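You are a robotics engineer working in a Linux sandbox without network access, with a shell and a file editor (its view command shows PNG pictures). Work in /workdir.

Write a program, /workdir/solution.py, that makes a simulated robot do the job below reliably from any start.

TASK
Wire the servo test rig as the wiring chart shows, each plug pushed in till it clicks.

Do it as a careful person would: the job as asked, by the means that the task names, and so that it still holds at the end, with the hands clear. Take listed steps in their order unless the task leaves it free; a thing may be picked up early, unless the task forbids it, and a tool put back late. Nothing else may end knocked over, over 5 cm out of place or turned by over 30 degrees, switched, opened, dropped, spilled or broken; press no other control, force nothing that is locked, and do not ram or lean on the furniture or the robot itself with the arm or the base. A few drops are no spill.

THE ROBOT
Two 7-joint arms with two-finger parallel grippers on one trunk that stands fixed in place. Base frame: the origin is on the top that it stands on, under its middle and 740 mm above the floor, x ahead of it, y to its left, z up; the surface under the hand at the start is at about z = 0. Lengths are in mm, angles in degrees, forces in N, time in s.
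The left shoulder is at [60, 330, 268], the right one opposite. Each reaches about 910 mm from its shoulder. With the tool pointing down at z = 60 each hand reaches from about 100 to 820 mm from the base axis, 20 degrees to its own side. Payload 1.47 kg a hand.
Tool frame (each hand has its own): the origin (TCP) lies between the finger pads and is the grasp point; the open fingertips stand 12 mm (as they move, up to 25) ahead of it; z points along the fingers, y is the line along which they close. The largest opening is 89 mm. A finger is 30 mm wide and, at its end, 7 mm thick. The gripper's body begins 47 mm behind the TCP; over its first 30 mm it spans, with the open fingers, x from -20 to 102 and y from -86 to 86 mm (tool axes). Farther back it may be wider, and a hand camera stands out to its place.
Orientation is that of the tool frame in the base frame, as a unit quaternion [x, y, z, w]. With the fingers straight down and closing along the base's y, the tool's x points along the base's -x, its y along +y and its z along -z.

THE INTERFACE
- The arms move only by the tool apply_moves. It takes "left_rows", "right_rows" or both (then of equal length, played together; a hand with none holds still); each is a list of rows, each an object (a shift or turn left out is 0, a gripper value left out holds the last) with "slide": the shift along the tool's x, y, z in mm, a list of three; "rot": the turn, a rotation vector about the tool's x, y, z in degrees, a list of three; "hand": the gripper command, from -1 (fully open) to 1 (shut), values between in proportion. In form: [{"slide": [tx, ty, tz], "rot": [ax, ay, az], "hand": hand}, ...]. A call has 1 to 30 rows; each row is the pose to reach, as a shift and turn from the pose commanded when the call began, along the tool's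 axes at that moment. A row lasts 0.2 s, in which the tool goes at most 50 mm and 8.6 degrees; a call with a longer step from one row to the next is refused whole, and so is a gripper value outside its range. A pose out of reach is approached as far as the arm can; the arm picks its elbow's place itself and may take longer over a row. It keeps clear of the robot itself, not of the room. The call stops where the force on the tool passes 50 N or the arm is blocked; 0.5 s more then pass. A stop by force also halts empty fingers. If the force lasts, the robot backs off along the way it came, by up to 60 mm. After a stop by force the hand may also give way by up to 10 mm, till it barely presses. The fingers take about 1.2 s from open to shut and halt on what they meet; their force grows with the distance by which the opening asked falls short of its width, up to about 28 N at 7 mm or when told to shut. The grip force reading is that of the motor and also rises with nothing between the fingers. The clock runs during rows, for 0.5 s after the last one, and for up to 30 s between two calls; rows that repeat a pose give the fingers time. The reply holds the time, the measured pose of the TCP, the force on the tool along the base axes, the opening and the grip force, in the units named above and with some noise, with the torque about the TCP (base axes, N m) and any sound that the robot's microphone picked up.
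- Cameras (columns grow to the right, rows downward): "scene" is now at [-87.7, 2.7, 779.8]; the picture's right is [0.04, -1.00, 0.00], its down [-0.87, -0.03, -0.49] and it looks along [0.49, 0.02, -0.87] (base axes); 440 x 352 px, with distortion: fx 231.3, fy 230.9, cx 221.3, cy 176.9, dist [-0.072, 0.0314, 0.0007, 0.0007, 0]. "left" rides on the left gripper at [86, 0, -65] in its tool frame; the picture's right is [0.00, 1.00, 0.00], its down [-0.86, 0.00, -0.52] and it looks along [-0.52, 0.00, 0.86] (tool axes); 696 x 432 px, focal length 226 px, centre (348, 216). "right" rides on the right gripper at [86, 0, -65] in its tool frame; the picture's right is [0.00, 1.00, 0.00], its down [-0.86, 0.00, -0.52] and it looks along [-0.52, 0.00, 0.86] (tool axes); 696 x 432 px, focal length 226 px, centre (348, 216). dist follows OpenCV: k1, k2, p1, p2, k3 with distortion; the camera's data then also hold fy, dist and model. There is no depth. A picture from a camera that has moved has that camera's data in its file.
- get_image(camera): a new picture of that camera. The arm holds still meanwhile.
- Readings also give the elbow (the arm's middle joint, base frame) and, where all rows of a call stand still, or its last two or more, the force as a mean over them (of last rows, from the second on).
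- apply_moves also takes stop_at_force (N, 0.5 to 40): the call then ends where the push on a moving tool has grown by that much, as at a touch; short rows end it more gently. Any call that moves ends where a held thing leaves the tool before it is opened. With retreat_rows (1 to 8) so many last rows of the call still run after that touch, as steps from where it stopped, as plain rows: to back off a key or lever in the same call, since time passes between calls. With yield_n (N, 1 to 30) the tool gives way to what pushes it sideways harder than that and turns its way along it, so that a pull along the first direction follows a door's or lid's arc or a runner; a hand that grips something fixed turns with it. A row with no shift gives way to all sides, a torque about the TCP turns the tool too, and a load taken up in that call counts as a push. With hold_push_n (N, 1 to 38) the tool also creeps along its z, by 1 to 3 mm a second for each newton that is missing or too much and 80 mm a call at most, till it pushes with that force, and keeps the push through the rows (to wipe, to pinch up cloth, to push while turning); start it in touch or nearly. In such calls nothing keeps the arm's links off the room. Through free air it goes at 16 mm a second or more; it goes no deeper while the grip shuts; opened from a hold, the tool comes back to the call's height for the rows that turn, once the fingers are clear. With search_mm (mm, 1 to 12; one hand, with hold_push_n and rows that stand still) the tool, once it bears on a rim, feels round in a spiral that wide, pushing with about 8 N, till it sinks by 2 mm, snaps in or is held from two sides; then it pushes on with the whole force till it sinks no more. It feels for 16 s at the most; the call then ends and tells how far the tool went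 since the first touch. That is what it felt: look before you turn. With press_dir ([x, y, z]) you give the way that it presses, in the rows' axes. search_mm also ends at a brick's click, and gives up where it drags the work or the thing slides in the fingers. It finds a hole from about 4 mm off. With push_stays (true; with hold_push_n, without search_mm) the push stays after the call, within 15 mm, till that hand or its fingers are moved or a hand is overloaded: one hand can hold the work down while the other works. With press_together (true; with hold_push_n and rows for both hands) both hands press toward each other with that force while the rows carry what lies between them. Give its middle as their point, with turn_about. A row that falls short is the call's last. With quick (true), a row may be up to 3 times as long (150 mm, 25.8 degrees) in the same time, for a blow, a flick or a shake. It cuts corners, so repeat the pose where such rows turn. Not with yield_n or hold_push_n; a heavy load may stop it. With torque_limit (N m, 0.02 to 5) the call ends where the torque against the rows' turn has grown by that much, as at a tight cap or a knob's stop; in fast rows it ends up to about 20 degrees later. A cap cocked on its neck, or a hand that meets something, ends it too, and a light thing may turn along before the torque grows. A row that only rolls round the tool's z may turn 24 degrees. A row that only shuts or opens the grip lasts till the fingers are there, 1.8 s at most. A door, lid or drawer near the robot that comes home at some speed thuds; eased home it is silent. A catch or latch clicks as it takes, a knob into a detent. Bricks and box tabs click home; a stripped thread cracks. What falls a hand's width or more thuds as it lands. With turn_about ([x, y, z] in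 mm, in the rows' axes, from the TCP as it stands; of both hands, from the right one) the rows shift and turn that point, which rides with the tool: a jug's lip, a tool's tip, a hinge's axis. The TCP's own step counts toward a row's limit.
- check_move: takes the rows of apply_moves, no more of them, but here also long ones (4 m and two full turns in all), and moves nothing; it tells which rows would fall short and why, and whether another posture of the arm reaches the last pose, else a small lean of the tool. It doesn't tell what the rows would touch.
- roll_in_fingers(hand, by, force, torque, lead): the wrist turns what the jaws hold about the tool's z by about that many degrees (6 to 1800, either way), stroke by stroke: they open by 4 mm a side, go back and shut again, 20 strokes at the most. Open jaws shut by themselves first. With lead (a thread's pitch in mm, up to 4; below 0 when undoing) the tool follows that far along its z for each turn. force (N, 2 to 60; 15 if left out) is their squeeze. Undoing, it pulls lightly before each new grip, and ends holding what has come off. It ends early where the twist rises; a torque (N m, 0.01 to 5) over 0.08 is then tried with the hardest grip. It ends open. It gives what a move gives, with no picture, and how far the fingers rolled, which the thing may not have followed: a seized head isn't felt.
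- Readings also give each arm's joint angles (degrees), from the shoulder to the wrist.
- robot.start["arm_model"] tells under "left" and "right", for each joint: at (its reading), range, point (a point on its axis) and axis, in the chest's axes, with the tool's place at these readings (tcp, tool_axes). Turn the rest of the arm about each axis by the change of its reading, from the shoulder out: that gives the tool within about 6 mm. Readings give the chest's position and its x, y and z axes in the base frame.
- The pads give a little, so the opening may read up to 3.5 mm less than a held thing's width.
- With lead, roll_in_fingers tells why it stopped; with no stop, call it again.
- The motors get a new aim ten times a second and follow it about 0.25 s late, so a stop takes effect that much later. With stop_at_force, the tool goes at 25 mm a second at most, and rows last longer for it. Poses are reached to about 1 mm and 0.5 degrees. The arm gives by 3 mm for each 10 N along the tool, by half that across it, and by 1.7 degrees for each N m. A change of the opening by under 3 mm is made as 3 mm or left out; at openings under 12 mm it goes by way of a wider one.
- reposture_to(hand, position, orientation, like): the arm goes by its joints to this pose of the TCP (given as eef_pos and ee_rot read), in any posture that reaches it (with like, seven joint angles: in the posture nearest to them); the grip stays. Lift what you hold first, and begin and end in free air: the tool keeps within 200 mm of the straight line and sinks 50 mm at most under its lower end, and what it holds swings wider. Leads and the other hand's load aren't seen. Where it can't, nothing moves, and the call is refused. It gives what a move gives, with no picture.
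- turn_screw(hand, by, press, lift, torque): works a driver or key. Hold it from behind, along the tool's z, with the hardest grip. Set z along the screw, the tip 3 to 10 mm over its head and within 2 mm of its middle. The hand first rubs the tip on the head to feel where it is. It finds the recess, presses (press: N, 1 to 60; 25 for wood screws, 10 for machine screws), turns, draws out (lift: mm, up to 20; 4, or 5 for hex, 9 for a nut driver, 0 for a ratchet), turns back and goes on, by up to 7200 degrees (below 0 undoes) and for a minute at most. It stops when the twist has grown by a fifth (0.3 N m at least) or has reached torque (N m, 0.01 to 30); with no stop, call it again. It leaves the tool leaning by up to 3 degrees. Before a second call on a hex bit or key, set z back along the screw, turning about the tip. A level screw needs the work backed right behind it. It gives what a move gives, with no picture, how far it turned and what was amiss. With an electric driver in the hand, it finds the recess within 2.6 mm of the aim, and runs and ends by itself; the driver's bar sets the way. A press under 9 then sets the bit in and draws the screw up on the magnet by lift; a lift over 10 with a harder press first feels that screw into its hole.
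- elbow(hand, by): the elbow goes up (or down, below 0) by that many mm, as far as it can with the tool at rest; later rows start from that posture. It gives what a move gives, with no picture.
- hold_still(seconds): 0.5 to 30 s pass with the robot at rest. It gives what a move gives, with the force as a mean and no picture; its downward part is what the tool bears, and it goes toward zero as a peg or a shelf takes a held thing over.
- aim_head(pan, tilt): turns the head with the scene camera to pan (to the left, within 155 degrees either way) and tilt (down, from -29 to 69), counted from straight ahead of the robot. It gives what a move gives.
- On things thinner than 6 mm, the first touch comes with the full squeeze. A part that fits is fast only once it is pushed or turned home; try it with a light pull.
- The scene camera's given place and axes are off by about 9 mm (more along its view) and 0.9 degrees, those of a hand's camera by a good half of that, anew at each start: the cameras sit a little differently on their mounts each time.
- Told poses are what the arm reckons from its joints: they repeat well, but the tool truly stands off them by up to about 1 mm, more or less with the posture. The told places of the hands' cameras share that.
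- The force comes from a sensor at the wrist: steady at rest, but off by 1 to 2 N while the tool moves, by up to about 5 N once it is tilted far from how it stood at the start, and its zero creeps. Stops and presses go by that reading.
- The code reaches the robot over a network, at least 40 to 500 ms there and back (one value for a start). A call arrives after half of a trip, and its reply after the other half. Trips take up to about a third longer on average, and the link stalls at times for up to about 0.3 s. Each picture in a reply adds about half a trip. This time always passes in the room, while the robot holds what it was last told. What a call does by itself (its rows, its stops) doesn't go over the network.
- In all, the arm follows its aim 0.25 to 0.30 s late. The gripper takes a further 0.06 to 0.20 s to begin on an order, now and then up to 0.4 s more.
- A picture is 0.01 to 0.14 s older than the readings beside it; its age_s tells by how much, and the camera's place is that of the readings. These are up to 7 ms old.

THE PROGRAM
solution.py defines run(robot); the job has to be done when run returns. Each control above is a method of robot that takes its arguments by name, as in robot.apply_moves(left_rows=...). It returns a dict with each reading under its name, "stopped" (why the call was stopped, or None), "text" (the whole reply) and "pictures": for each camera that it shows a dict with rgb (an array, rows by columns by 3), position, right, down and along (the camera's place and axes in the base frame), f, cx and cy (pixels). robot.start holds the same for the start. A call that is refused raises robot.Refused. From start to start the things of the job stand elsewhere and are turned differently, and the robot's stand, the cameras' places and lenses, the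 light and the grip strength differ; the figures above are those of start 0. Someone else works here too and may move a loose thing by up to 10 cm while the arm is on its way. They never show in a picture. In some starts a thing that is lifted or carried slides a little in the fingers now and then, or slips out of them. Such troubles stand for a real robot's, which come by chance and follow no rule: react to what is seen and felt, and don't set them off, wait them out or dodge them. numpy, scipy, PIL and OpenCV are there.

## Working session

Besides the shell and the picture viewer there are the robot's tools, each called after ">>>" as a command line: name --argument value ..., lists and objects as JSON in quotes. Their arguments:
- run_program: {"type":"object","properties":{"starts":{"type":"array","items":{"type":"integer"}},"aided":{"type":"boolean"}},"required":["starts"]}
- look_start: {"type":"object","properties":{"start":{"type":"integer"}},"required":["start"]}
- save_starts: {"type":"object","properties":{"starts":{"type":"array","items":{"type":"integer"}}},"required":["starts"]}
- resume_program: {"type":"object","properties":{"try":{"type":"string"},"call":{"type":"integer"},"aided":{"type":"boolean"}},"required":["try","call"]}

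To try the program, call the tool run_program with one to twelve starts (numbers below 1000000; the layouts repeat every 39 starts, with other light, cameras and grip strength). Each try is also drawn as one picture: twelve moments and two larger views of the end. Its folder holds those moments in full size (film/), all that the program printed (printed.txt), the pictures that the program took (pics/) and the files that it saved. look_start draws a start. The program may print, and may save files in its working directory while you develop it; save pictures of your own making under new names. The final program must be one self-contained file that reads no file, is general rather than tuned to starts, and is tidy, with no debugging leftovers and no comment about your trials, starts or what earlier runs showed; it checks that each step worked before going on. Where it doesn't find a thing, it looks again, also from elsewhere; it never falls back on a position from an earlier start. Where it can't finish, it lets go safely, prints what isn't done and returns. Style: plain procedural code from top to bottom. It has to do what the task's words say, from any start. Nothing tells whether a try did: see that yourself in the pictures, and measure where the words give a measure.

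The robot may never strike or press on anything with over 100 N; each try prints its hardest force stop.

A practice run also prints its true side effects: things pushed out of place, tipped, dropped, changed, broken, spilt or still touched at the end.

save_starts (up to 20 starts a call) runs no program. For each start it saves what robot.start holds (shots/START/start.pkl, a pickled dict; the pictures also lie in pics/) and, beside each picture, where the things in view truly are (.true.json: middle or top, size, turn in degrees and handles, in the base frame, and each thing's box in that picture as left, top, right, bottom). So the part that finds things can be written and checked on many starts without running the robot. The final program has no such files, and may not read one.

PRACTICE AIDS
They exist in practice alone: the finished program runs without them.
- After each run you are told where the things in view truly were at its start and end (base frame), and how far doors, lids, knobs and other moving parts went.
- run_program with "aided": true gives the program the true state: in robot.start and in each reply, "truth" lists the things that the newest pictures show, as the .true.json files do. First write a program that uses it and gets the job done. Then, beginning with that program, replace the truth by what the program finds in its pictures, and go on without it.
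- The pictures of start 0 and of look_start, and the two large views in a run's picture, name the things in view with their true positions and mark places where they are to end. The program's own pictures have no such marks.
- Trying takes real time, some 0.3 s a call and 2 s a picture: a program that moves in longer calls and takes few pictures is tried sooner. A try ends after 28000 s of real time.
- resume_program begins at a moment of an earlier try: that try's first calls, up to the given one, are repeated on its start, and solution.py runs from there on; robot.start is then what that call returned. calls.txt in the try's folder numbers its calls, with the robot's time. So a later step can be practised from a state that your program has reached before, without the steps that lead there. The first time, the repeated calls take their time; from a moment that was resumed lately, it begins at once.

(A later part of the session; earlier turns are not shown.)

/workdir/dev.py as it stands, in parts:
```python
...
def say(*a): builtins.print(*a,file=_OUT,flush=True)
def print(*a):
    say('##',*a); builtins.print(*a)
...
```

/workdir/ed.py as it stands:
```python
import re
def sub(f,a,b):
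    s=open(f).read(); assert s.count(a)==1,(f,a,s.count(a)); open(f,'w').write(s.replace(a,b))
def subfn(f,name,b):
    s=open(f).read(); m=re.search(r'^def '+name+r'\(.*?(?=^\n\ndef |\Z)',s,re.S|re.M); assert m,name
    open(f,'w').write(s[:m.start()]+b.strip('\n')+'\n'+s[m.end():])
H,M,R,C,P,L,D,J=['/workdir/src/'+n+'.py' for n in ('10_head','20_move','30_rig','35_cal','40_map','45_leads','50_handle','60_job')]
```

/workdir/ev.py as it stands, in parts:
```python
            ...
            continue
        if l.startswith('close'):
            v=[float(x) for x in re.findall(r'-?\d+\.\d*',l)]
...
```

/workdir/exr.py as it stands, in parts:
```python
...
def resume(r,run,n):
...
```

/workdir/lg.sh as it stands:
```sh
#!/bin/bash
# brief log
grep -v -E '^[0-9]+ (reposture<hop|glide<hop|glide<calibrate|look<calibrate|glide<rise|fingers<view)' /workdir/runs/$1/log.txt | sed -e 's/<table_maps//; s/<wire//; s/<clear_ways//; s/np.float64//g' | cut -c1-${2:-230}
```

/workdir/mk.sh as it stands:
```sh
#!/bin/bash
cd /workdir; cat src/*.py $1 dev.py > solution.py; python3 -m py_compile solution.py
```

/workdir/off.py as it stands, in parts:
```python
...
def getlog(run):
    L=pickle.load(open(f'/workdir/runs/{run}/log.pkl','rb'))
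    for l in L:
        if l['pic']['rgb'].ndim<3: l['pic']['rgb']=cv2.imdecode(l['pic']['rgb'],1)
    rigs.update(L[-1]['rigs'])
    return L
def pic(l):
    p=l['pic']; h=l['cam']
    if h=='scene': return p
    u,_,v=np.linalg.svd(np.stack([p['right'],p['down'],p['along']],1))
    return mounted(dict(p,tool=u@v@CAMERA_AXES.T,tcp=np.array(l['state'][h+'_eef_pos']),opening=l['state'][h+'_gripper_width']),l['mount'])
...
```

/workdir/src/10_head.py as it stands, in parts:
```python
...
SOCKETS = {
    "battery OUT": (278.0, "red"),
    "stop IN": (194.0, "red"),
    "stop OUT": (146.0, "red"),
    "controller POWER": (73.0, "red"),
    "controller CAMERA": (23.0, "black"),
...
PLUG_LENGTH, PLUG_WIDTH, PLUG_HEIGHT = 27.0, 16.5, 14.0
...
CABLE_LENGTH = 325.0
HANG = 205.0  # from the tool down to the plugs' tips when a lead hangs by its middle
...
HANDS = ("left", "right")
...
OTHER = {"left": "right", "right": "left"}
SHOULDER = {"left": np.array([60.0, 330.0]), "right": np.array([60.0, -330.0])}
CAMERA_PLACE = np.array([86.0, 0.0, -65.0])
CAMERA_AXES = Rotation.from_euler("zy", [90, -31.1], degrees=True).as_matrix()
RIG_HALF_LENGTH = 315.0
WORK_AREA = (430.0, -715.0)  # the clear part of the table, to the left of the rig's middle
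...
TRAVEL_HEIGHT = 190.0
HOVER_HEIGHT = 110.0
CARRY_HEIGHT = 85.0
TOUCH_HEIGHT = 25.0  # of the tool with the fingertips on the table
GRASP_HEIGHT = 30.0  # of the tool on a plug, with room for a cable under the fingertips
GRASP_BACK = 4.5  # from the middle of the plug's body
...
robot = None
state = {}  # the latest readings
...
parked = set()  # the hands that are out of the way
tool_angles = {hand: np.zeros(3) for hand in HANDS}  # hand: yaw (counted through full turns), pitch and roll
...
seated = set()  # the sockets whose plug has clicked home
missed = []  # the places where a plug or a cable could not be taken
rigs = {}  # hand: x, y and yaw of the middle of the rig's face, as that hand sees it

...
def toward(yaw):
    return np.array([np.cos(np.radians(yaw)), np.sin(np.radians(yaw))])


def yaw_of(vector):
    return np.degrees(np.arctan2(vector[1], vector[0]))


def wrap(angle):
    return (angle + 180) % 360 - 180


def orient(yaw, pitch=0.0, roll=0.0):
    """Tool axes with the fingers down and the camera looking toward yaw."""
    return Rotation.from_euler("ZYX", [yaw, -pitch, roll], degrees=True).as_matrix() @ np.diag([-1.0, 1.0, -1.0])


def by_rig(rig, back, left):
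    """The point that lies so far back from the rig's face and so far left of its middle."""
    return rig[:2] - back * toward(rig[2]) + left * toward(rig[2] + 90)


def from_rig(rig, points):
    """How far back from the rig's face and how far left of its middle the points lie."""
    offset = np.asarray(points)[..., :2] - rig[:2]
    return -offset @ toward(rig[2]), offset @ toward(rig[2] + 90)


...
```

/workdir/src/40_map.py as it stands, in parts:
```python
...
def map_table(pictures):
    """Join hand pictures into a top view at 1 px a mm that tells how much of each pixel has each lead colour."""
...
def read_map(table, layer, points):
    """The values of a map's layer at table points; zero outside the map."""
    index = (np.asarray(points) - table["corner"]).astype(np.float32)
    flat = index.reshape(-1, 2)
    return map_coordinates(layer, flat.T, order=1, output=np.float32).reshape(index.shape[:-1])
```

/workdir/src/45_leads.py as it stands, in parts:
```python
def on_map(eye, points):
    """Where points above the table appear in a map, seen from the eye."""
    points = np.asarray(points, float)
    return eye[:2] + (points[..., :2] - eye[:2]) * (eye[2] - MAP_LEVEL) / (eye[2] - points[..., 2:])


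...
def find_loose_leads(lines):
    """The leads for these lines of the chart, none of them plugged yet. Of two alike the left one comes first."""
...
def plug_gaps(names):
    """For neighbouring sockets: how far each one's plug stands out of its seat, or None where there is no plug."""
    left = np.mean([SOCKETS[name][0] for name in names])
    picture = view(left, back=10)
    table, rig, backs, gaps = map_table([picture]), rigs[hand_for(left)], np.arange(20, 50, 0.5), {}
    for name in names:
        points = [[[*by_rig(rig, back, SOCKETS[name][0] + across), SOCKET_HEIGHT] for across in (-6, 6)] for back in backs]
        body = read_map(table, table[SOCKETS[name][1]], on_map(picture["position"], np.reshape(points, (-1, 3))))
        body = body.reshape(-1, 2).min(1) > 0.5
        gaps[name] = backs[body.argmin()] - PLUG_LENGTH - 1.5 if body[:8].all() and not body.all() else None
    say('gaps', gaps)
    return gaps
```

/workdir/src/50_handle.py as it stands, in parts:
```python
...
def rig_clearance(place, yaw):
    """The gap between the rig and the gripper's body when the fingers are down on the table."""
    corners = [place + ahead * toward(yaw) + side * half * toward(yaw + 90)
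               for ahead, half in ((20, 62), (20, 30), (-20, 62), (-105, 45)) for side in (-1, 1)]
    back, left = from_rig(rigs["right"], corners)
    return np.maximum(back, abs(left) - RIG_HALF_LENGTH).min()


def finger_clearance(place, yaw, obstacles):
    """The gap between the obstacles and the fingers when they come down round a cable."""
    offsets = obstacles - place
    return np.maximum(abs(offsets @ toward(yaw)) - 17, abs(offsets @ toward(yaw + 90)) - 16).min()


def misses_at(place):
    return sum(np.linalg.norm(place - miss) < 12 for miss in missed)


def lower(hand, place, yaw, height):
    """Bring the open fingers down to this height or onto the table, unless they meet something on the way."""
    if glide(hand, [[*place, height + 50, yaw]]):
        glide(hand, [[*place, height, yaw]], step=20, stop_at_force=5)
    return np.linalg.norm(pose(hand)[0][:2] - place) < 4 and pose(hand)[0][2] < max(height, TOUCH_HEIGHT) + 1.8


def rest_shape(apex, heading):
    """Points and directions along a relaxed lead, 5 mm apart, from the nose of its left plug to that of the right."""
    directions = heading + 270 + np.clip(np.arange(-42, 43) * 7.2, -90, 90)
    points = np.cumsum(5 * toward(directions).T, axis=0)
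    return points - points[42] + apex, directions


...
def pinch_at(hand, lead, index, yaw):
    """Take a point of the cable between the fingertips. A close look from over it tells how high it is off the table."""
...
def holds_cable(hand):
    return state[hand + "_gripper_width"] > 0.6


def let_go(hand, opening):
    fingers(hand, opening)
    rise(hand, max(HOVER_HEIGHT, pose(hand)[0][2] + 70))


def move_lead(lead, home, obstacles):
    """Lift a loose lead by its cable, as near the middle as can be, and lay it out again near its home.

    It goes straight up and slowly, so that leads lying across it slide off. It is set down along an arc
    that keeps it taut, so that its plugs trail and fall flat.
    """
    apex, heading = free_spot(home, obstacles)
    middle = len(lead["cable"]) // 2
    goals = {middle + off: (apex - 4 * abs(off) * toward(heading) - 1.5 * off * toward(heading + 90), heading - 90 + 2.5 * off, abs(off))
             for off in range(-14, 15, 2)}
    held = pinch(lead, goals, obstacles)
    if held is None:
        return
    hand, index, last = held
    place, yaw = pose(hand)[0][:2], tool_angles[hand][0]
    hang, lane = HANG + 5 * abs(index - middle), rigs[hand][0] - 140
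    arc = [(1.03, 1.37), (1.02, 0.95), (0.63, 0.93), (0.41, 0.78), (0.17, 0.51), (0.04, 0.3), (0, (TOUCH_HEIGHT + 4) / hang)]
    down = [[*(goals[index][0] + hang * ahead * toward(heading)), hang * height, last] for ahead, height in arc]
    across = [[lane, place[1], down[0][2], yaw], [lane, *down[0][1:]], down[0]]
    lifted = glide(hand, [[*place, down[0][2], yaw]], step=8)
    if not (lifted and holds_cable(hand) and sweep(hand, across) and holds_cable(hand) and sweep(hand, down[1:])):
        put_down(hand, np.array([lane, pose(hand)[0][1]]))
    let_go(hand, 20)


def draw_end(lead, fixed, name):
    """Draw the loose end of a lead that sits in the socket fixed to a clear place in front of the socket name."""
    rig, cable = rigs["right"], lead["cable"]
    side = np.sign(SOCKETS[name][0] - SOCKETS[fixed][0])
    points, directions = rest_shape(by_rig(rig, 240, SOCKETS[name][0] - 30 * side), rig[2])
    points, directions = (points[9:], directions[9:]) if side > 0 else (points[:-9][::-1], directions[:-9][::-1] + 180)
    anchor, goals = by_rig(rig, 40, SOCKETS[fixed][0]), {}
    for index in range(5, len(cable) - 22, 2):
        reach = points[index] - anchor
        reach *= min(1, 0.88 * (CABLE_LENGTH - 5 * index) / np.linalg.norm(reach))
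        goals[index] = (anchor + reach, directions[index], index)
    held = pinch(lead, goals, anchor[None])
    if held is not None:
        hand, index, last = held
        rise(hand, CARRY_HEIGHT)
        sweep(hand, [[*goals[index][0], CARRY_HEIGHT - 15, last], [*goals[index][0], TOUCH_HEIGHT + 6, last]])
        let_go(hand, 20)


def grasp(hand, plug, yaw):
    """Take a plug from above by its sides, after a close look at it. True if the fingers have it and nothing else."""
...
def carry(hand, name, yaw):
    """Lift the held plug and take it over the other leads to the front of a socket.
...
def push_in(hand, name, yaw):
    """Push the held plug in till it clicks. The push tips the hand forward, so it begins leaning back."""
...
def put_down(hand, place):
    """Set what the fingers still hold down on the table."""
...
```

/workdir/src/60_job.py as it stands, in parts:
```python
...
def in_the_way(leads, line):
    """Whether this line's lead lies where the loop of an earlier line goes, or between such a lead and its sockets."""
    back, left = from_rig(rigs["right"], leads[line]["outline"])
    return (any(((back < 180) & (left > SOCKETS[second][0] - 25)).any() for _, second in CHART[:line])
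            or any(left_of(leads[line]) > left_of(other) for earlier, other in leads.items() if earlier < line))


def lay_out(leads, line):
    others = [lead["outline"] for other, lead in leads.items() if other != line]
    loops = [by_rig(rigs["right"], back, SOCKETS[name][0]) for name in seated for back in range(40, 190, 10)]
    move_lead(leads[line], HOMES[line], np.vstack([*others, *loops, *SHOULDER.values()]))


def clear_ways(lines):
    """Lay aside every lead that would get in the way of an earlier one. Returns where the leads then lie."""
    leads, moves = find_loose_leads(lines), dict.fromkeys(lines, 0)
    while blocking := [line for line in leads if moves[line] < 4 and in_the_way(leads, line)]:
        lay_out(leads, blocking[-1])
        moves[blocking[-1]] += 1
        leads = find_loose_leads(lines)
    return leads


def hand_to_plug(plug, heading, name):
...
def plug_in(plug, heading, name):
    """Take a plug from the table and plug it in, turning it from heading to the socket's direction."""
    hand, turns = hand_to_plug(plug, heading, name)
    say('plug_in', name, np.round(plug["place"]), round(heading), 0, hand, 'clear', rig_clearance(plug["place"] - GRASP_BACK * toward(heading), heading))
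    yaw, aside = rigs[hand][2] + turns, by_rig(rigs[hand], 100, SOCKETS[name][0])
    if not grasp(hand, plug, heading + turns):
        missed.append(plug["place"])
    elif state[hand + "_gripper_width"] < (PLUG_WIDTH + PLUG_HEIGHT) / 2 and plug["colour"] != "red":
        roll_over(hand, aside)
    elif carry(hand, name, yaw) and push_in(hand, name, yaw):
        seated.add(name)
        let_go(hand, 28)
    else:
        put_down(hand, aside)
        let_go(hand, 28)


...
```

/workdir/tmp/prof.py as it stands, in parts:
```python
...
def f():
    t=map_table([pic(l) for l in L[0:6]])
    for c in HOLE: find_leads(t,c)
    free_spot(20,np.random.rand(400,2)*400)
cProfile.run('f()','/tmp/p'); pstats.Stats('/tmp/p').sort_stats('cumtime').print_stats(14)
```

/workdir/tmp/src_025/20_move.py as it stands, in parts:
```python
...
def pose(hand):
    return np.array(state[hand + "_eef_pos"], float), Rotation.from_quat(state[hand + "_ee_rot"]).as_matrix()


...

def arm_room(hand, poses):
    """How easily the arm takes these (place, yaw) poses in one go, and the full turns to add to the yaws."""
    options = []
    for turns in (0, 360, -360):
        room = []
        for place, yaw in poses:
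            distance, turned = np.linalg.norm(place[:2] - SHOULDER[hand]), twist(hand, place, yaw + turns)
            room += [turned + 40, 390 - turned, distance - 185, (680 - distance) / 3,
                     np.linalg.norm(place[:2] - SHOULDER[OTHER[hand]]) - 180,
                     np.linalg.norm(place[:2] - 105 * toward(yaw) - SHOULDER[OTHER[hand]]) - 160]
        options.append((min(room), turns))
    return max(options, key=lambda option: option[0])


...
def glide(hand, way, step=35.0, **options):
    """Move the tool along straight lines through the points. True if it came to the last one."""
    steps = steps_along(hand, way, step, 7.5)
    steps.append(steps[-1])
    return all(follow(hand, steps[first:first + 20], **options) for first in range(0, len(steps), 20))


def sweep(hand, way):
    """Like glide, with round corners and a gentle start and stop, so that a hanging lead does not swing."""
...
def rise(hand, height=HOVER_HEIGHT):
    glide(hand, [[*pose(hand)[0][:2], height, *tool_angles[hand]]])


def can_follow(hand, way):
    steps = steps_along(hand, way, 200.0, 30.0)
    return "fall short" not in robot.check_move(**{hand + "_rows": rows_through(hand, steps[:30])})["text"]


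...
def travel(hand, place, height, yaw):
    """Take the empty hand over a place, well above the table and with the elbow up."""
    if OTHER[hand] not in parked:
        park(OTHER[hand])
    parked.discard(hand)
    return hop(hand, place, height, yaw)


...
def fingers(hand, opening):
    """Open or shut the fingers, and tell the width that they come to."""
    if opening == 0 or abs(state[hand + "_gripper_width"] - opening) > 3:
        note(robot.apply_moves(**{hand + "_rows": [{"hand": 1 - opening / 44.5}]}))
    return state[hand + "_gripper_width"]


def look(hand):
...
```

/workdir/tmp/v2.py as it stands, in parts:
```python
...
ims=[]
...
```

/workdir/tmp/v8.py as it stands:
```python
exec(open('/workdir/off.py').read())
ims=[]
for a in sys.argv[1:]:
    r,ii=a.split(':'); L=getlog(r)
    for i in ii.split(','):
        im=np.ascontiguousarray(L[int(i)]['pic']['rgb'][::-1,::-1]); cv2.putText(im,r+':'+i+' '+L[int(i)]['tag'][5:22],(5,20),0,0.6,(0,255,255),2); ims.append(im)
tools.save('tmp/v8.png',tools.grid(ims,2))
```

View /workdir/tmp/v2.png

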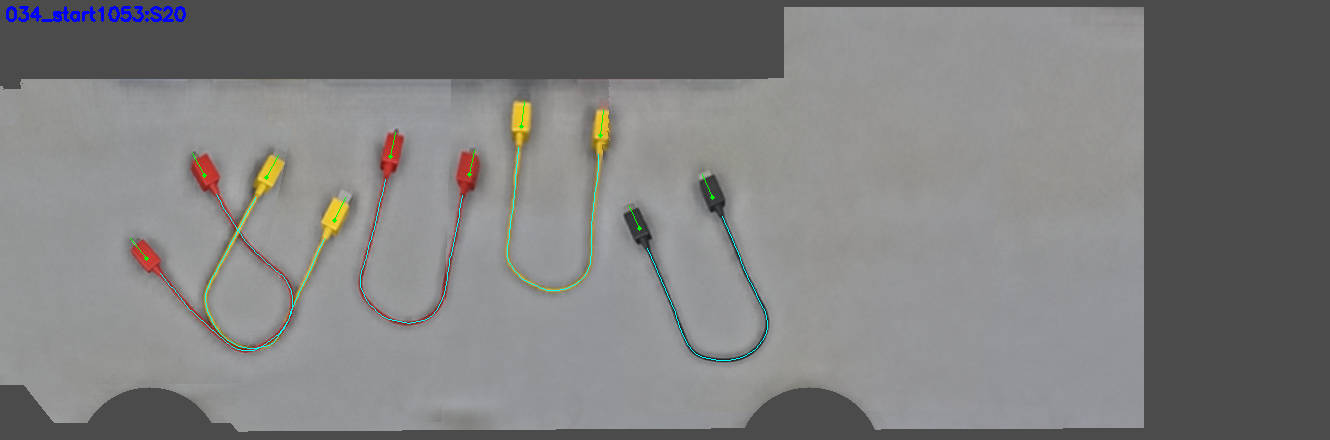

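```bash
cd /workdir && python3 ev.py '034_start1053' | cut -c1-260 | grep -n -E 'WIDTH|shoulder|BUS|elbow' | cut -c1-220 | tail -40; ./lg.sh 034_start1053 260 | grep -B8 -A8 roll_over | head -60
```

```text
89:  stop OUT [284  90] h-38 l c108 @177 WIDTH#982:14.0 ok 
91:  pinch red 28 left -30 [346 34] 18 [323 116] 180 @183 close 0.78 [-27.9 4.6 39. ] WIDTH#1023:0.0 gaps-0.5,None@185 
92:  pinch red 24 left -26 [356 44] 72 [303 116] 180 @186 close 0.93 [-37.4 5.3 42. ] WIDTH#1043:0.0 gaps-0.5,None@188 
93:  pinch red 28 left -29 [330 27] 23 [323 116] 180 @189 close 1.03 [-21.3 4.7 33. ] WIDTH#1063:6.6 gaps-0.5,None@191 
96:  controller POWER [283  16] h-164 r c42 @195 WIDTH#1102:14.0 push#1109[2.1,-2.6,7.7] push#1115[1.6,-1.3,8.1] push#1121[2.6,-0.9,9.1] gaps0.0,None@200 
104:  pinch red 33 right 0 [397 -9] 12 [188 70] -95 @234 close 1.03 [-26.4 11.5 30. ] WIDTH#1304:2.4 gapsNone,None@236 S237 (2,21) S243 (2,18) 
106:  stop OUT [330 100] h27 l c71 @262 WIDTH#1444:14.0 ok 
111:  controller BUS [ 390 -422] h-125 r c42 @307 WIDTH#1688:14.0 gapsNone,None@309 S310 (2,18) 
113:  controller BUS [ 329 -393] h-84 r c80 @322 WIDTH#1777:14.0 gapsNone,None@324 S325 (2,18) 
116:  controller BUS [ 329 -389] h-88 r c72 @345 WIDTH#1913:14.0 gapsNone,None@347 S348 (2,17) 
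118:  controller BUS [ 324 -406] h-105 r c47 @360 WIDTH#2002:14.0 gapsNone,None@362 S363 (2,19) 
120:  controller BUS [ 320 -385] h-82 r c87 @375 WIDTH#2091:14.0 gapsNone,None@377 S378 (2,19) 
123:  controller BUS [ 330 -385] h-84 r c79 @398 WIDTH#2227:14.0 gapsNone,None@400 S401 (2,18) 
125:  controller BUS [ 330 -394] h-90 r c68 @413 WIDTH#2316:14.0 gapsNone,None@415 S416 (2,18) 
127:  controller BUS [ 329 -395] h-90 r c68 @428 WIDTH#2405:14.0 gapsNone,None@430 S431 (2,16) 
130:  ## Stopped: no plug goes into controller BUS or shoulder IN 
131:  ## Not plugged: controller BUS, shoulder IN, shoulder OUT, elbow IN
survey {'yellow': [12, 17]}
plug_in controller BUS [ 390. -422.] -125 0 right clear 42.13826914564572
1682 follow<glide<hop<travel r 392.0 -419.4 109.8 yaw -125 F 1.0 -0.4 1.4 w 88.9 0.0 j -5 -11 -67 t 2726.3  
1683 fingers<grasp<plug_in<first_end r 391.9 -419.2 110.2 yaw -125 F 1.0 -0.4 1.1 w 28.0 0.1 j -5 -11 -67 t 2727.9  
1685 look<grasp<plug_in<first_end PIC 308 right
1686 follow<glide<lower<grasp r 390.8 -421.3 80.0 yaw -123 F 1.0 -0.5 1.2 w 28.0 0.1 j -4 -12 -70 t 2730.7  
1687 follow<glide<lower<grasp r 390.8 -421.8 29.9 yaw -123 F 1.0 -0.5 1.2 w 28.0 0.0 j -4 -12 -73 t 2733.4  
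1688 fingers<grasp<plug_in<first_end r 390.7 -421.8 29.9 yaw -123 F 1.0 -0.5 1.2 w 14.0 27.5 j -4 -12 -73 t 2734.8  
1689 follow<glide<rise<roll_over r 390.6 -422.2 85.6 yaw -123 F 0.8 -0.6 0.7 w 14.0 27.9 j -4 -12 -70 t 2736.0  
1690 follow<glide<roll_over<plug_in r 327.8 32.9 86.3 yaw -122 F 1.4 -0.2 1.1 w 14.0 27.4 j 56 20 57 t 2740.8  
1691 follow<glide<roll_over<plug_in r 326.5 33.1 84.3 yaw -123 F 1.3 0.4 1.2 w 14.0 27.7 j 60 19 60 t 2741.8  
1692 follow<glide<roll_over<plug_in r 327.9 33.7 38.1 yaw -123 F 1.3 0.5 1.5 w 14.0 27.9 j 61 18 65 t 2744.5  
1693 fingers<let_go<roll_over<plug_in r 327.8 33.7 38.1 yaw -123 F 1.3 0.5 1.5 w 30.1 0.0 j 61 18 65 t 2745.7  
1694 follow<glide<rise<let_go r 327.1 33.0 110.5 yaw -123 F 1.4 0.4 1.4 w 30.1 0.1 j 60 20 58 t 2747.1  
1695 follow<glide<roll_over<plug_in r 327.9 33.1 109.8 yaw -123 F 0.8 -0.6 1.2 w 30.1 0.1 j 31 23 -1 t 2749.7  
1696 follow<glide<rise<hop r 327.6 33.4 190.5 yaw -123 F 0.9 -0.5 0.9 w 30.1 0.1 j 30 23 -4 t 2751.1  
1700 look<view<plug_gaps<check_line PIC 309 right
gaps {'controller BUS': None, 'shoulder IN': None}
1704 look<view<survey<find_loose_leads PIC 310 right
1706 follow<glide<hop<travel r 255.3 -419.9 189.7 yaw 0 F 0.7 -0.6 1.3 w 88.9 0.1 j -40 13 144 t 2767.9  
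1708 look<view<survey<find_loose_leads PIC 311 right
1710 follow<glide<hop<travel r 254.9 -240.3 190.3 yaw 0 F 1.1 -0.3 0.9 w 88.9 0.1 j 39 -13 -144 t 2776.7  
1712 look<view<survey<find_loose_leads PIC 312 right
--
survey {'yellow': [8, 19]}
plug_in controller BUS [ 329. -393.] -84 0 right clear 80.56767480536358
1771 follow<glide<hop<travel r 329.0 -389.2 110.3 yaw -84 F 0.7 -0.4 1.2 w 88.9 0.0 j -10 -2 -107 t 2885.0  
1772 fingers<grasp<plug_in<first_end r 328.9 -389.1 110.2 yaw -84 F 0.8 -0.5 1.2 w 28.7 0.0 j -10 -2 -107 t 2886.8  
1774 look<grasp<plug_in<first_end PIC 323 right
1775 follow<glide<lower<grasp r 328.2 -390.8 80.3 yaw -82 F 0.6 -0.2 1.3 w 28.7 0.0 j -10 -3 -108 t 2889.6  
1776 follow<glide<lower<grasp r 328.7 -390.1 29.9 yaw -82 F 0.5 -0.3 1.4 w 28.7 0.0 j -9 -4 -108 t 2892.4  
1777 fingers<grasp<plug_in<first_end r 328.9 -390.1 29.9 yaw -82 F 0.5 -0.3 1.2 w 14.0 27.7 j -9 -4 -108 t 2893.8  
1778 follow<glide<rise<roll_over r 328.5 -390.1 84.6 yaw -82 F 0.5 -0.4 0.9 w 14.0 28.2 j -9 -4 -108 t 2895.0  
1779 follow<glide<roll_over<plug_in r 324.8 20.8 85.5 yaw -82 F -0.1 0.5 1.0 w 14.0 27.2 j 42 31 62 t 2899.6  
1780 follow<glide<roll_over<plug_in r 324.3 20.7 85.0 yaw -83 F 0.0 0.6 1.0 w 14.0 27.1 j 42 31 62 t 2900.4  
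1781 follow<glide<roll_over<plug_in r 324.4 21.5 38.2 yaw -82 F 0.0 0.7 1.3 w 14.0 28.1 j 44 30 69 t 2903.1  
1782 fingers<let_go<roll_over<plug_in r 324.4 21.6 38.2 yaw -82 F 0.1 0.6 1.4 w 30.1 0.0 j 44 30 69 t 2904.3  
1783 follow<glide<rise<let_go r 324.0 21.4 109.4 yaw -82 F -0.2 1.0 1.4 w 30.1 0.0 j 41 32 58 t 2905.7  
1784 follow<glide<roll_over<plug_in r 323.9 20.9 109.3 yaw -82 F 0.4 -0.2 1.3 w 30.1 0.1 j 31 22 -42 t 2908.1  
1785 follow<glide<rise<hop r 324.1 20.6 190.4 yaw -82 F 0.5 -0.3 1.2 w 30.1 0.1 j 31 22 -45 t 2909.5  
1789 look<view<plug_gaps<check_line PIC 324 right
gaps {'controller BUS': None, 'shoulder IN': None}
1793 look<view<survey<find_loose_leads PIC 325 right
1795 follow<glide<hop<travel r 255.7 -420.0 190.7 yaw 0 F 0.6 -0.3 1.2 w 88.9 0.0 j -40 13 144 t 2925.5  
1797 look<view<survey<find_loose_leads PIC 326 right
1799 follow<glide<hop<travel r 255.2 -240.0 190.2 yaw 0 F 0.5 -0.5 1.1 w 88.9 0.0 j 39 -13 -144 t 2934.2  
1801 look<view<survey<find_loose_leads PIC 327 right
--
survey {'yellow': [8, 18]}
plug_in controller BUS [ 329. -389.] -88 0 right clear 72.47453632958428
1907 follow<glide<hop<travel r 328.7 -385.0 109.2 yaw -88 F 0.6 -0.1 1.4 w 88.9 0.1 j -10 -2 -103 t 3129.1  
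1908 fingers<grasp<plug_in<first_end r 329.0 -385.0 109.6 yaw -88 F 0.5 -0.3 1.2 w 28.3 0.0 j -10 -2 -103 t 3130.8  
1910 look<grasp<plug_in<first_end PIC 346 right
1911 follow<glide<lower<grasp r 328.5 -387.0 80.5 yaw -88 F 0.6 -0.1 1.3 w 28.3 0.1 j -10 -2 -103 t 3133.6  
1912 follow<glide<lower<grasp r 329.3 -386.5 29.7 yaw -88 F 0.6 -0.1 1.3 w 28.3 0.0 j -9 -3 -103 t 3136.4  
1913 fingers<grasp<plug_in<first_end r 329.3 -386.5 29.7 yaw -88 F 0.8 -0.1 1.4 w 14.0 27.8 j -9 -3 -103 t 3137.8  
1914 follow<glide<rise<roll_over r 329.7 -386.6 85.2 yaw -88 F 0.6 -0.1 0.9 w 14.0 28.0 j -9 -3 -102 t 3139.0  
1915 follow<glide<roll_over<plug_in r 323.3 23.7 84.3 yaw -87 F 0.3 0.9 1.0 w 14.0 28.6 j 44 31 61 t 3143.6  
1916 follow<glide<roll_over<plug_in r 324.1 22.1 84.1 yaw -88 F 0.1 0.8 0.9 w 14.0 28.0 j 44 31 61 t 3144.4  
1917 follow<glide<roll_over<plug_in r 323.9 22.5 38.2 yaw -87 F 0.1 0.8 1.0 w 14.0 27.7 j 46 29 68 t 3147.0  
```

```bash
cd /workdir && python3 ev.py '034_start1089' | cut -c1-260 | tail -12
```

```text
  controller POWER [329   6] h-45 l c58 @65 ok S69 (3,21) 
  controller CAMERA [ 373 -218] h11 r c42 @74 ok 
  camera USB [ 343 -180] h-58 r c39 @77 ok S81 (2,18) 
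  controller BUS [ 399 -453] h-10 r c73 @86 ok 
  shoulder IN [ 312 -245] h-66 r c67 @89 ok S93 (1,22) 
  shoulder OUT [ 401 -578] h-4 r c200 @98 ok 
  elbow IN [ 301 -395] h-64 r c79 @101 ok gaps-0.5,None@107 S112 
  pinch black 28 left -27 [366 -97] -14 [ 322 -108] 0 @117 WIDTH#626:2.3 HEARD#627heard: pop 
   !#627 follow<glide<rise<draw_end l 366.8 -97.7 85.2 yaw -14 F-0.1 0.1 0.2 ['heard: pop'] gaps-1.0,None@119 S122 
  pinch black 28 left -27 [ 356 -107] 5 [ 322 -108] 0 @127 close 1.18 [-9.7 3.4 15. ] gaps-0.5,None@129 
  camera USB [ 416 -112] h5 r c6 @130 push#714[4.8,-0.1,3.6] push#720[4.5,-1.0,3.6] ok 
  ## All ten plugs have clicked home.
```

```bash
cd /workdir && python3 tmp/v8.py 034_start1089:105,106,107,108 && python3 tmp/v2.py 034_start1089:107 034_start1089:106
```

```text
034_start1089 107 [] [('yellow', array([423.4, -26.3]), 1, 0.59)]
034_start1089 106 [] [('black', array([ 423.4, -101.5]), 0, 0.59)]
```

View /workdir/tmp/v8.png

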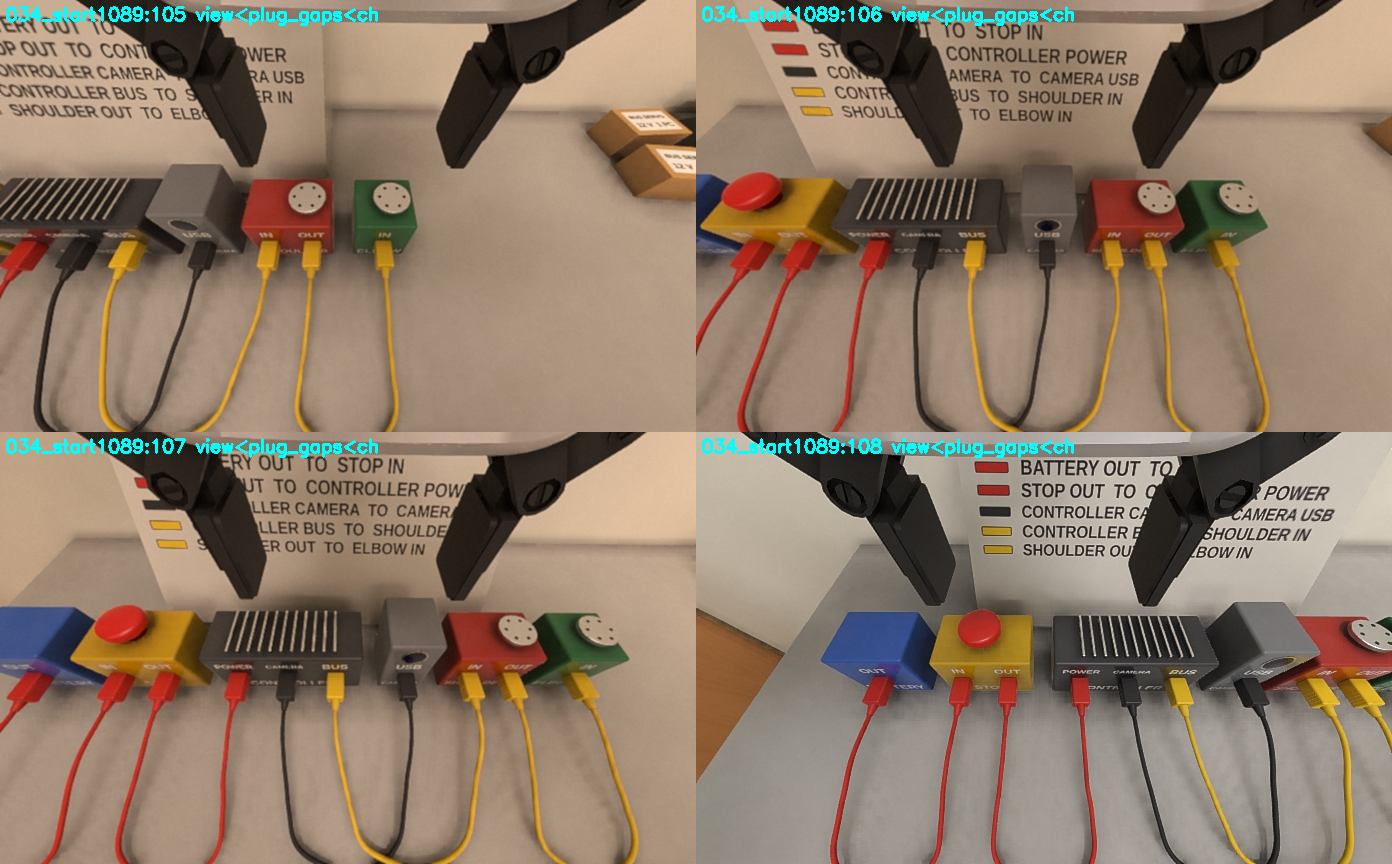

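```bash
cd /workdir && cat > tmp/g3.py <<'E'
exec(open('/workdir/off.py').read())
L=getlog('034_start1089')
np.set_printoptions(precision=2)
for i,name in ((107,'camera USB'),(107,'controller CAMERA'),(106,'camera USB')):
    p=pic(L[i]); t=map_table([p]); rig=rigs[L[i]['cam']]
    backs=np.arange(16,44,2)
    for across in (-6,0,6):
        pts=[[*by_rig(rig,b,SOCKETS[name][0]+across),36] for b in backs]
        m=on_map(p['position'],pts)
        print(i,name,across,read_map(t,t['black'],m))
        print('   ',read_map(t,t['image'].max(2),m))
        print('   ',read_map(t,t['yellow']+t['red'],m))
E
python3 tmp/g3.py
```

```text
107 camera USB -6 [1.   1.   1.   0.99 0.51 1.   0.48 0.   0.   0.   0.   0.   0.   0.  ]
    [0.42 0.41 0.41 0.43 0.63 0.4  0.64 0.99 1.   1.01 1.02 1.05 1.07 1.08]
    [0. 0. 0. 0. 0. 0. 0. 0. 0. 0. 0. 0. 0. 0.]
107 camera USB 0 [1.   1.   1.   0.97 0.47 1.   0.96 0.98 0.98 0.98 1.   1.   1.   1.  ]
    [0.41 0.43 0.42 0.45 0.64 0.39 0.47 0.43 0.45 0.44 0.39 0.3  0.3  0.33]
    [0.   0.   0.   0.   0.   0.   0.   0.   0.   0.   0.   0.01 0.   0.  ]
107 camera USB 6 [1.   1.   1.   1.   1.   1.   0.96 0.   0.   0.   0.   0.   0.   0.  ]
    [0.34 0.35 0.36 0.36 0.38 0.34 0.47 0.87 0.88 0.87 0.91 0.95 0.95 0.98]
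    [0. 0. 0. 0. 0. 0. 0. 0. 0. 0. 0. 0. 0. 0.]
107 controller CAMERA -6 [1.   1.   1.   1.   0.9  1.   0.82 0.   0.   0.   0.   0.   0.   0.  ]
    [0.4  0.42 0.41 0.43 0.51 0.4  0.53 0.97 0.91 0.91 0.91 0.96 0.98 0.96]
    [0. 0. 0. 0. 0. 0. 0. 0. 0. 0. 0. 0. 0. 0.]
107 controller CAMERA 0 [1.   1.   1.   1.   0.71 0.97 0.8  0.78 0.73 0.83 0.92 1.   0.98 0.99]
    [0.42 0.44 0.44 0.45 0.57 0.49 0.54 0.55 0.56 0.52 0.49 0.35 0.36 0.33]
    [0. 0. 0. 0. 0. 0. 0. 0. 0. 0. 0. 0. 0. 0.]
107 controller CAMERA 6 [1.   1.   1.   1.   0.71 1.   0.35 0.   0.   0.   0.   0.   0.   0.  ]
    [0.42 0.42 0.41 0.44 0.57 0.4  0.7  1.   1.01 1.   1.03 1.05 1.04 1.07]
    [0. 0. 0. 0. 0. 0. 0. 0. 0. 0. 0. 0. 0. 0.]
106 camera USB -6 [1.   1.   1.   0.99 0.56 1.   0.86 0.   0.   0.   0.   0.   0.   0.  ]
    [0.39 0.39 0.41 0.43 0.61 0.39 0.52 1.04 1.03 1.   0.99 0.99 1.   0.99]
    [0. 0. 0. 0. 0. 0. 0. 0. 0. 0. 0. 0. 0. 0.]
106 camera USB 0 [1.   1.   1.   0.98 0.57 1.   0.95 0.96 0.89 0.92 0.97 1.   1.   1.  ]
    [0.4  0.42 0.41 0.42 0.61 0.44 0.48 0.47 0.49 0.48 0.44 0.32 0.32 0.32]
    [0. 0. 0. 0. 0. 0. 0. 0. 0. 0. 0. 0. 0. 0.]
106 camera USB 6 [1.   1.   1.   1.   0.8  1.   0.95 0.   0.   0.   0.   0.   0.   0.  ]
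    [0.37 0.38 0.37 0.39 0.53 0.36 0.46 0.91 0.93 0.93 0.94 0.95 0.94 0.93]
    [0.   0.   0.   0.   0.   0.   0.01 0.   0.   0.   0.   0.   0.   0.  ]
```

```bash
cd /workdir && cp -r src tmp/src_034 && cat > tmp/e1.py <<'E'
exec(open('ed.py').read())
sub(H,'''CAMERA_PLACE =''','''REACH = 720.0  # of a tool that points down, from the foot of its shoulder
CAMERA_PLACE =''')
sub(H,'''rigs = {}  #''','''laid_aside = []  # the lines whose lead has been moved out of the way, once for each time
rigs = {}  #''')
sub(M,'''def arm_room(hand, poses):''','''def spare_reach(hand, place):
    """How much farther out the tool could go; a place without a height is taken at the height of travel."""
    return REACH - np.linalg.norm(np.r_[place, TRAVEL_HEIGHT][:3] - [*SHOULDER[hand], -15])


def arm_room(hand, poses):''')
sub(M,'''distance - 185, (680 - distance) / 3,
                     np.linalg.norm(place[:2] - SHOULDER[OTHER[hand]]) - 180,''','''distance - 185, spare_reach(hand, place) / 3,
                     np.linalg.norm(place[:2] - SHOULDER[OTHER[hand]]) - 210,''')
subfn(D,'lower','''
def lower(hand, place, yaw, height):
    """Bring the open fingers down to this height or gently onto the table, unless they meet something on the way."""
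    brisk = max(height, TOUCH_HEIGHT + 3)
    if glide(hand, [[*place, height + 50, yaw]]) and glide(hand, [[*place, brisk, yaw]], step=20, stop_at_force=5) and brisk > height:
        glide(hand, [[*place, height, yaw]], step=0.7, stop_at_force=4)
    return np.linalg.norm(pose(hand)[0][:2] - place) < 4 and pose(hand)[0][2] < max(height, TOUCH_HEIGHT) + 1.8
''')
subfn(D,'free_spot','''
def laying_arc(goal, heading, hang):
    """The tool's way down with a hanging lead. It keeps the lead taut, so that the plugs trail and fall flat."""
    arc = [(1.03, 1.37), (1.02, 0.95), (0.63, 0.93), (0.41, 0.78), (0.17, 0.51), (0.04, 0.3), (0, (TOUCH_HEIGHT + 4) / hang)]
    return np.array([[*(goal + hang * ahead * toward(heading)), hang * height] for ahead, height in arc])


def spot_margin(apex, heading, obstacles):
    """The least room that a lead laid out here has to the obstacles, the rig, the robot and the table's ends."""
    points = rest_shape(apex, heading)[0]
    swept = np.vstack([points, points[[0, -1]] + 25 * toward(heading)])
    backs, lefts = from_rig(rigs["right"], swept)
    return min(cdist(swept, obstacles).min(), backs.min() + 65, np.maximum(backs, abs(lefts) - RIG_HALF_LENGTH).min(),
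               lefts.min() - WORK_AREA[1], WORK_AREA[0] - lefts.max() - 15,
               *(rig_clearance(points[end], heading) + 25 for end in (0, -1)),
               *(np.linalg.norm(apex - SHOULDER[hand]) - 170 for hand in HANDS))


def free_spot(hand, home, obstacles):
    """Score, apex and heading of the best clear spot for a lead, as near its home as this hand gets."""
    spots = [(abs(off) / 10 + 15 * (abs(off) > 90) + abs(heading + 5) / 5 + abs(back - 200) / 50, by_rig(rigs["right"], back, home + off), heading)
             for off, back, heading in product(range(-750, 751, 15), range(180, 300, 15), range(-45, 46, 10))]
    best = (-np.inf, None, None)
    for cost, apex, heading in sorted(spots, key=lambda spot: spot[0]):
        if 40 - cost > best[0] and spare_reach(hand, laying_arc(apex, heading, HANG + 30)[0]) > 0:
            best = max(best, (min(40, spot_margin(apex, heading, obstacles)) - cost, apex, heading), key=lambda spot: spot[0])
    return best
''')
subfn(D,'pinch','''
def pinch(lead, plans, obstacles):
    """Pinch a lead's cable by the best of several plans.

    A plan gives a hand, a point of the cable, the last part of that point's way, the cable's direction there and a cost.
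    Returns the hand and that way with the tool's yaw, or None.
    """
    cable, options = lead["cable"], []
    for hand, index, way, direction, cost in plans:
        place, along = cable[index], yaw_of(cable[index + 2] - cable[index - 2])
        others = np.vstack([obstacles, np.delete(lead["outline"], np.s_[max(0, index - 8):min(len(cable), index + 9)], axis=0)])
        cost += 200 * max(0, 0.5 - read_map(lead["table"], lead["table"][lead["colour"]], cable[index - 1:index + 2]).mean())
        cost += 25 * misses_at(place) - 3 * np.clip(finger_clearance(place, along, others), -10, 6)
        for yaw in (along, wrap(along + 180)):
            last = yaw + wrap(direction - along)
            room, turns = arm_room(hand, [(place, yaw), (np.r_[place, way[0][2]], yaw), (way[0], last), (way[-1], last)])
            if room > 0 and rig_clearance(place, yaw) > 0:
                score = min(room, 15) + 4 * min(rig_clearance(place, yaw) - 5, 0) - cost
                options.append((score, hand, index, yaw + turns, [[*point, last + turns] for point in way]))
    for score, hand, index, yaw, way in sorted(options, key=lambda option: -option[0])[:8]:
        say('pinch', lead["colour"], round(score), hand, index - len(cable) // 2, np.round(cable[index]), round(yaw), np.round(way[-1][:2]), round(way[-1][3]))
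        if travel(hand, cable[index], HOVER_HEIGHT, yaw) and can_follow(hand, [[*cable[index], TOUCH_HEIGHT, yaw]]):
            if pinch_at(hand, lead, index, yaw):
                return hand, way
            missed.append(cable[index])
            break
    return None
''')
subfn(D,'move_lead','''
def move_lead(lead, home, obstacles):
    """Lift a loose lead by its cable, as near the middle as can be, and lay it out again at its home or on the way there.

    It goes straight up and slowly, so that leads lying across it slide off.
    """
    middle, plans = len(lead["cable"]) // 2, []
    for hand in HANDS:
        score, apex, heading = free_spot(hand, home, obstacles)
        say('free', hand, round(score), apex, heading)
        for off in range(-14, 15, 2) if score > -np.inf else ():
            goal = apex - 4 * abs(off) * toward(heading) - 1.5 * off * toward(heading + 90)
            plans.append((hand, middle + off, laying_arc(goal, heading, HANG + 5 * abs(off)), heading - 90 + 2.5 * off, abs(off) - score))
    held = pinch(lead, plans, obstacles)
    if held is None:
        return
    hand, down = held
    place, yaw, lane = pose(hand)[0][:2], tool_angles[hand][0], rigs[hand][0] - 140
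    across = [[lane, place[1] + np.clip(down[0][1] - place[1], -80, 80), down[0][2], yaw], [lane, *down[0][1:]], down[0]]
    lifted = glide(hand, [[*place, down[0][2], yaw]], step=8)
    if not (lifted and holds_cable(hand) and sweep(hand, across) and holds_cable(hand) and sweep(hand, down[1:])):
        put_down(hand, np.array([lane, pose(hand)[0][1]]))
    let_go(hand, 20)
''')
sub(D,'''    anchor, goals = by_rig(rig, 40, SOCKETS[fixed][0]), {}
    for index in range(5, len(cable) - 22, 2):
        reach = points[index] - anchor
        reach *= min(1, 0.88 * (CABLE_LENGTH - 5 * index) / np.linalg.norm(reach))
        goals[index] = (anchor + reach, directions[index], index)
    held = pinch(lead, goals, anchor[None])
    if held is not None:
        hand, index, last = held
        rise(hand, CARRY_HEIGHT)
        sweep(hand, [[*goals[index][0], CARRY_HEIGHT - 15, last], [*goals[index][0], TOUCH_HEIGHT + 6, last]])
        let_go(hand, 20)''','''    anchor, plans = by_rig(rig, 40, SOCKETS[fixed][0]), []
    for hand, index in product(HANDS, range(5, len(cable) - 22, 2)):
        reach = points[index] - anchor
        goal = anchor + reach * min(1, 0.85 * (CABLE_LENGTH - 5 * index) / np.linalg.norm(reach))
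        plans.append((hand, index, np.array([[*goal, CARRY_HEIGHT - 15], [*goal, TOUCH_HEIGHT + 6]]), directions[index], index))
    held = pinch(lead, plans, anchor[None])
    if held is not None:
        hand, way = held
        rise(hand, CARRY_HEIGHT)
        sweep(hand, way)
        let_go(hand, 20)''')
subfn(D,'roll_over','''
def on_its_side(hand, plug):
    """Whether the held plug was taken by its broad faces and won't go in like that. The red ones have round tips."""
    return plug["colour"] != "red" and state[hand + "_gripper_width"] < (PLUG_WIDTH + PLUG_HEIGHT) / 2


def roll_over(hand, plug, place, yaw, roll):
    """Tip a plug that was taken lying on its side onto a broad face at this place, and take it again. True if it is held."""
    tipped = np.r_[place, 16] - orient(yaw, 0, roll) @ [0, 0, GRASP_HEIGHT - PLUG_WIDTH / 2]
    rise(hand, CARRY_HEIGHT)
    if glide(hand, [[*place, CARRY_HEIGHT, yaw], [*tipped[:2], CARRY_HEIGHT, yaw, 0, roll]], step=25):
        glide(hand, [[*tipped, yaw, 0, roll]], step=4, stop_at_force=4)
    let_go(hand, 30)
    glide(hand, [[*pose(hand)[0], yaw]])
    return grasp(hand, dict(plug, place=place + GRASP_BACK * toward(yaw)), yaw)
''')
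sub(L,'''        body = body.reshape(-1, 2).min(1) > 0.5
        gaps[name] = backs[body.argmin()] - PLUG_LENGTH - 1.5 if body[:8].all() and not body.all() else None''','''        body = body.reshape(-1, 2).min(1)
        end = np.cumsum(body - 0.5).argmax()
        gaps[name] = backs[end] - PLUG_LENGTH - 1 if body[:12].mean() > 0.6 and end < len(backs) - 1 else None''')
sub(J,'''    leads, moves = find_loose_leads(lines), dict.fromkeys(lines, 0)
    while blocking := [line for line in leads if moves[line] < 4 and in_the_way(leads, line)]:
        lay_out(leads, blocking[-1])
        moves[blocking[-1]] += 1''','''    leads = find_loose_leads(lines)
    while blocking := [line for line in leads if laid_aside.count(line) < 7 and in_the_way(leads, line)]:
        lay_out(leads, blocking[-1])
        laid_aside.append(blocking[-1])''')
sub(J,'''    if not grasp(hand, plug, heading + turns):
        missed.append(plug["place"])
    elif state[hand + "_gripper_width"] < (PLUG_WIDTH + PLUG_HEIGHT) / 2 and plug["colour"] != "red":
        roll_over(hand, aside)
    elif carry(hand, name, yaw) and push_in(hand, name, yaw):
        seated.add(name)
        let_go(hand, 28)
    else:
        put_down(hand, aside)
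        let_go(hand, 28)''','''    if not grasp(hand, plug, heading + turns):
        missed.append(plug["place"])
        return
    for roll in (55, -55):
        if on_its_side(hand, plug) and not roll_over(hand, plug, aside, yaw, roll):
            return
    if not on_its_side(hand, plug) and carry(hand, name, yaw) and push_in(hand, name, yaw):
        seated.add(name)
    else:
        put_down(hand, aside)
    let_go(hand, 28)''')
E
python3 tmp/e1.py && python3 - <<'E'
s=open('/workdir/ev.py').read()
s=s.replace("        if l.startswith('close'):","        if l.startswith('free'): continue\n        if l.startswith('close'):")
open('/workdir/ev.py','w').write(s)
E
grep -c REFUSED runs/034_start1053/log.txt; awk '$1<1771 && /REFUSED/' runs/034_start1053/log.txt | wc -l; grep -n -E '^(16[89][0-9]|17[0-1][0-9]) ' runs/034_start1053/calls.txt | head -50
```

```text
62
62
1680:1680 2838.4 s apply_moves
1681:1681 2839.8 s apply_moves
1682:1682 2844.6 s reposture_to
1683:1683 2846.3 s apply_moves
1684:1684 2847.4 s hold_still
1685:1685 2847.5 s get_image
1686:1686 2848.9 s reposture_to
1687:1687 2850.1 s apply_moves
1688:1688 2851.1 s hold_still
1689:1689 2851.2 s get_image
1690:1690 2857.6 s reposture_to
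1691:1691 2858.8 s apply_moves
1692:1692 2859.9 s hold_still
1693:1693 2860.0 s get_image
1694:1694 2861.6 s reposture_to
1695:1695 2862.6 s hold_still
1696:1696 2862.7 s get_image
1697:1697 2864.7 s reposture_to
1698:1698 2866.5 s reposture_to
1699:1699 2868.2 s reposture_to
1700:1700 2869.9 s reposture_to
1701:1701 2871.0 s hold_still
1702:1702 2871.1 s get_image
1703:1703 2873.3 s reposture_to
1704:1704 2875.1 s apply_moves
1705:1705 2876.2 s hold_still
1706:1706 2876.2 s get_image
1707:1707 2881.9 s reposture_to
1708:1708 2883.4 s reposture_to
1709:1709 2885.0 s apply_moves
1710:1710 2886.8 s apply_moves
1711:1711 2887.9 s hold_still
1712:1712 2888.0 s get_image
1713:1713 2889.6 s apply_moves
1714:1714 2892.4 s apply_moves
1715:1715 2893.8 s apply_moves
1716:1716 2895.0 s apply_moves
1717:1717 2899.6 s apply_moves
1718:1718 2900.4 s apply_moves
1719:1719 2903.1 s apply_moves
```

```bash
cd /workdir && cat > ex10.py <<'E'
def yt(tag):
    T=robot.get_image(camera='scene')['truth']
    say(tag,[(np.round(q['centre'],1).tolist(),q['tilt'],round(q['yaw']+90),q['foot_top_z']) for q in T if 'plug' in q['name'] and q['name'][0]=='b'])
def run(r):
    resume(r,'034_start1053',0); hand='right'; parked.add('left')
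    yt('start')
    roll=55
    yaw=rigs[hand][2]+arm_room(hand,[(pose(hand)[0][:2],0)])[1]
    say(tool_angles[hand],yaw)
    yaw=0; place=by_rig(rigs[hand],100,-250)
    tipped = np.r_[place, 17] - orient(yaw, 0, roll) @ [0, 0, GRASP_HEIGHT - PLUG_WIDTH / 2]
    rise(hand, CARRY_HEIGHT)
    if glide(hand, [[*place, CARRY_HEIGHT, yaw], [*tipped[:2], CARRY_HEIGHT, yaw, 0, roll],[*tipped[:2], tipped[2]+8, yaw, 0, roll]], step=25):
        glide(hand, [[*tipped, yaw, 0, roll]], step=1, stop_at_force=4)
    yt('down'); look(hand)
    fingers(hand,20)
    yt('open'); look(hand)
    p,a=pose(hand)
    glide(hand,[[*(p-40*a[:,2]),yaw,0,roll]],step=5)
    yt('back'); look(hand)
    glide(hand,[[*pose(hand)[0][:2],HOVER_HEIGHT,yaw]])
    yt('up')
    say(grasp(hand,dict(colour='yellow',place=place+GRASP_BACK*toward(yaw)),yaw),state['right_gripper_width'])
E
cat exr.py ex10.py > tmp/ex.py; ./mk.sh tmp/ex.py
```

```text
(no output)
```

>>> resume_program --try "034_start1053" --call 1715 --aided true

```text
start 1053: the program ran to its end; ended at 3007 s after 24 calls; force stops 4, the hardest at 93 N; side effects: none; picture: runs/035_start1053/film.png
truly, at the start (base frame, mm): power lead middle [257.0, 71.0, 3.0]; power plug middle [363.0, 88.0, 7.0], turned -103.0 degrees; power plug middle [345.0, 10.0, 7.0], turned -103.0 degrees; bus lead middle [233.0, 224.0, 4.0]; bus plug middle [343.0, 212.0, 8.0], turned -119.0 degrees; bus plug middle [301.0, 143.0, 7.0], turned -117.0 degrees; camera lead middle [216.0, -237.0, 3.0]; camera plug middle [291.0, -160.0, 7.0], turned -66.0 degrees; camera plug middle [323.0, -234.0, 7.0], turned -66.0 degrees; power lead middle [228.0, 240.0, 5.0]; power plug middle [262.0, 333.0, 7.0], turned -50.0 degrees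; power plug middle [344.0, 275.0, 7.0], turned -60.0 degrees; bus lead middle [290.0, -72.0, 3.0]; bus plug middle [394.0, -42.0, 7.0], turned -96.0 degrees; bus plug middle [387.0, -122.0, 7.0], turned -96.0 degrees; wiring chart middle [625.0, 50.0, 133.0], turned -90.0 degrees
truly, at the end (base frame, mm): power lead middle [314.0, 237.0, 9.0]; power plug middle [355.0, 346.0, 8.0], turned -42.0 degrees; power plug middle [423.0, 245.0, 22.0], turned -60.0 degrees; bus lead middle [290.0, 308.0, 7.0]; bus plug middle [394.0, 256.0, 7.0], turned 80.0 degrees; bus plug middle [290.0, 248.0, 8.0], turned -8.0 degrees; camera lead middle [333.0, 11.0, 18.0]; camera plug middle [429.0, 73.0, 36.0], turned -90.0 degrees; camera plug middle [429.0, -51.0, 36.0], turned -90.0 degrees; power lead middle [248.0, 239.0, 3.0]; power plug middle [275.0, 344.0, 7.0], turned -40.0 degrees; power plug middle [339.0, 292.0, 7.0], turned -33.0 degrees; bus lead middle [303.0, -567.0, 3.0]; bus plug middle [404.0, -527.0, 7.0], turned -95.0 degrees; bus plug middle [403.0, -618.0, 7.0], turned -92.0 degrees
```

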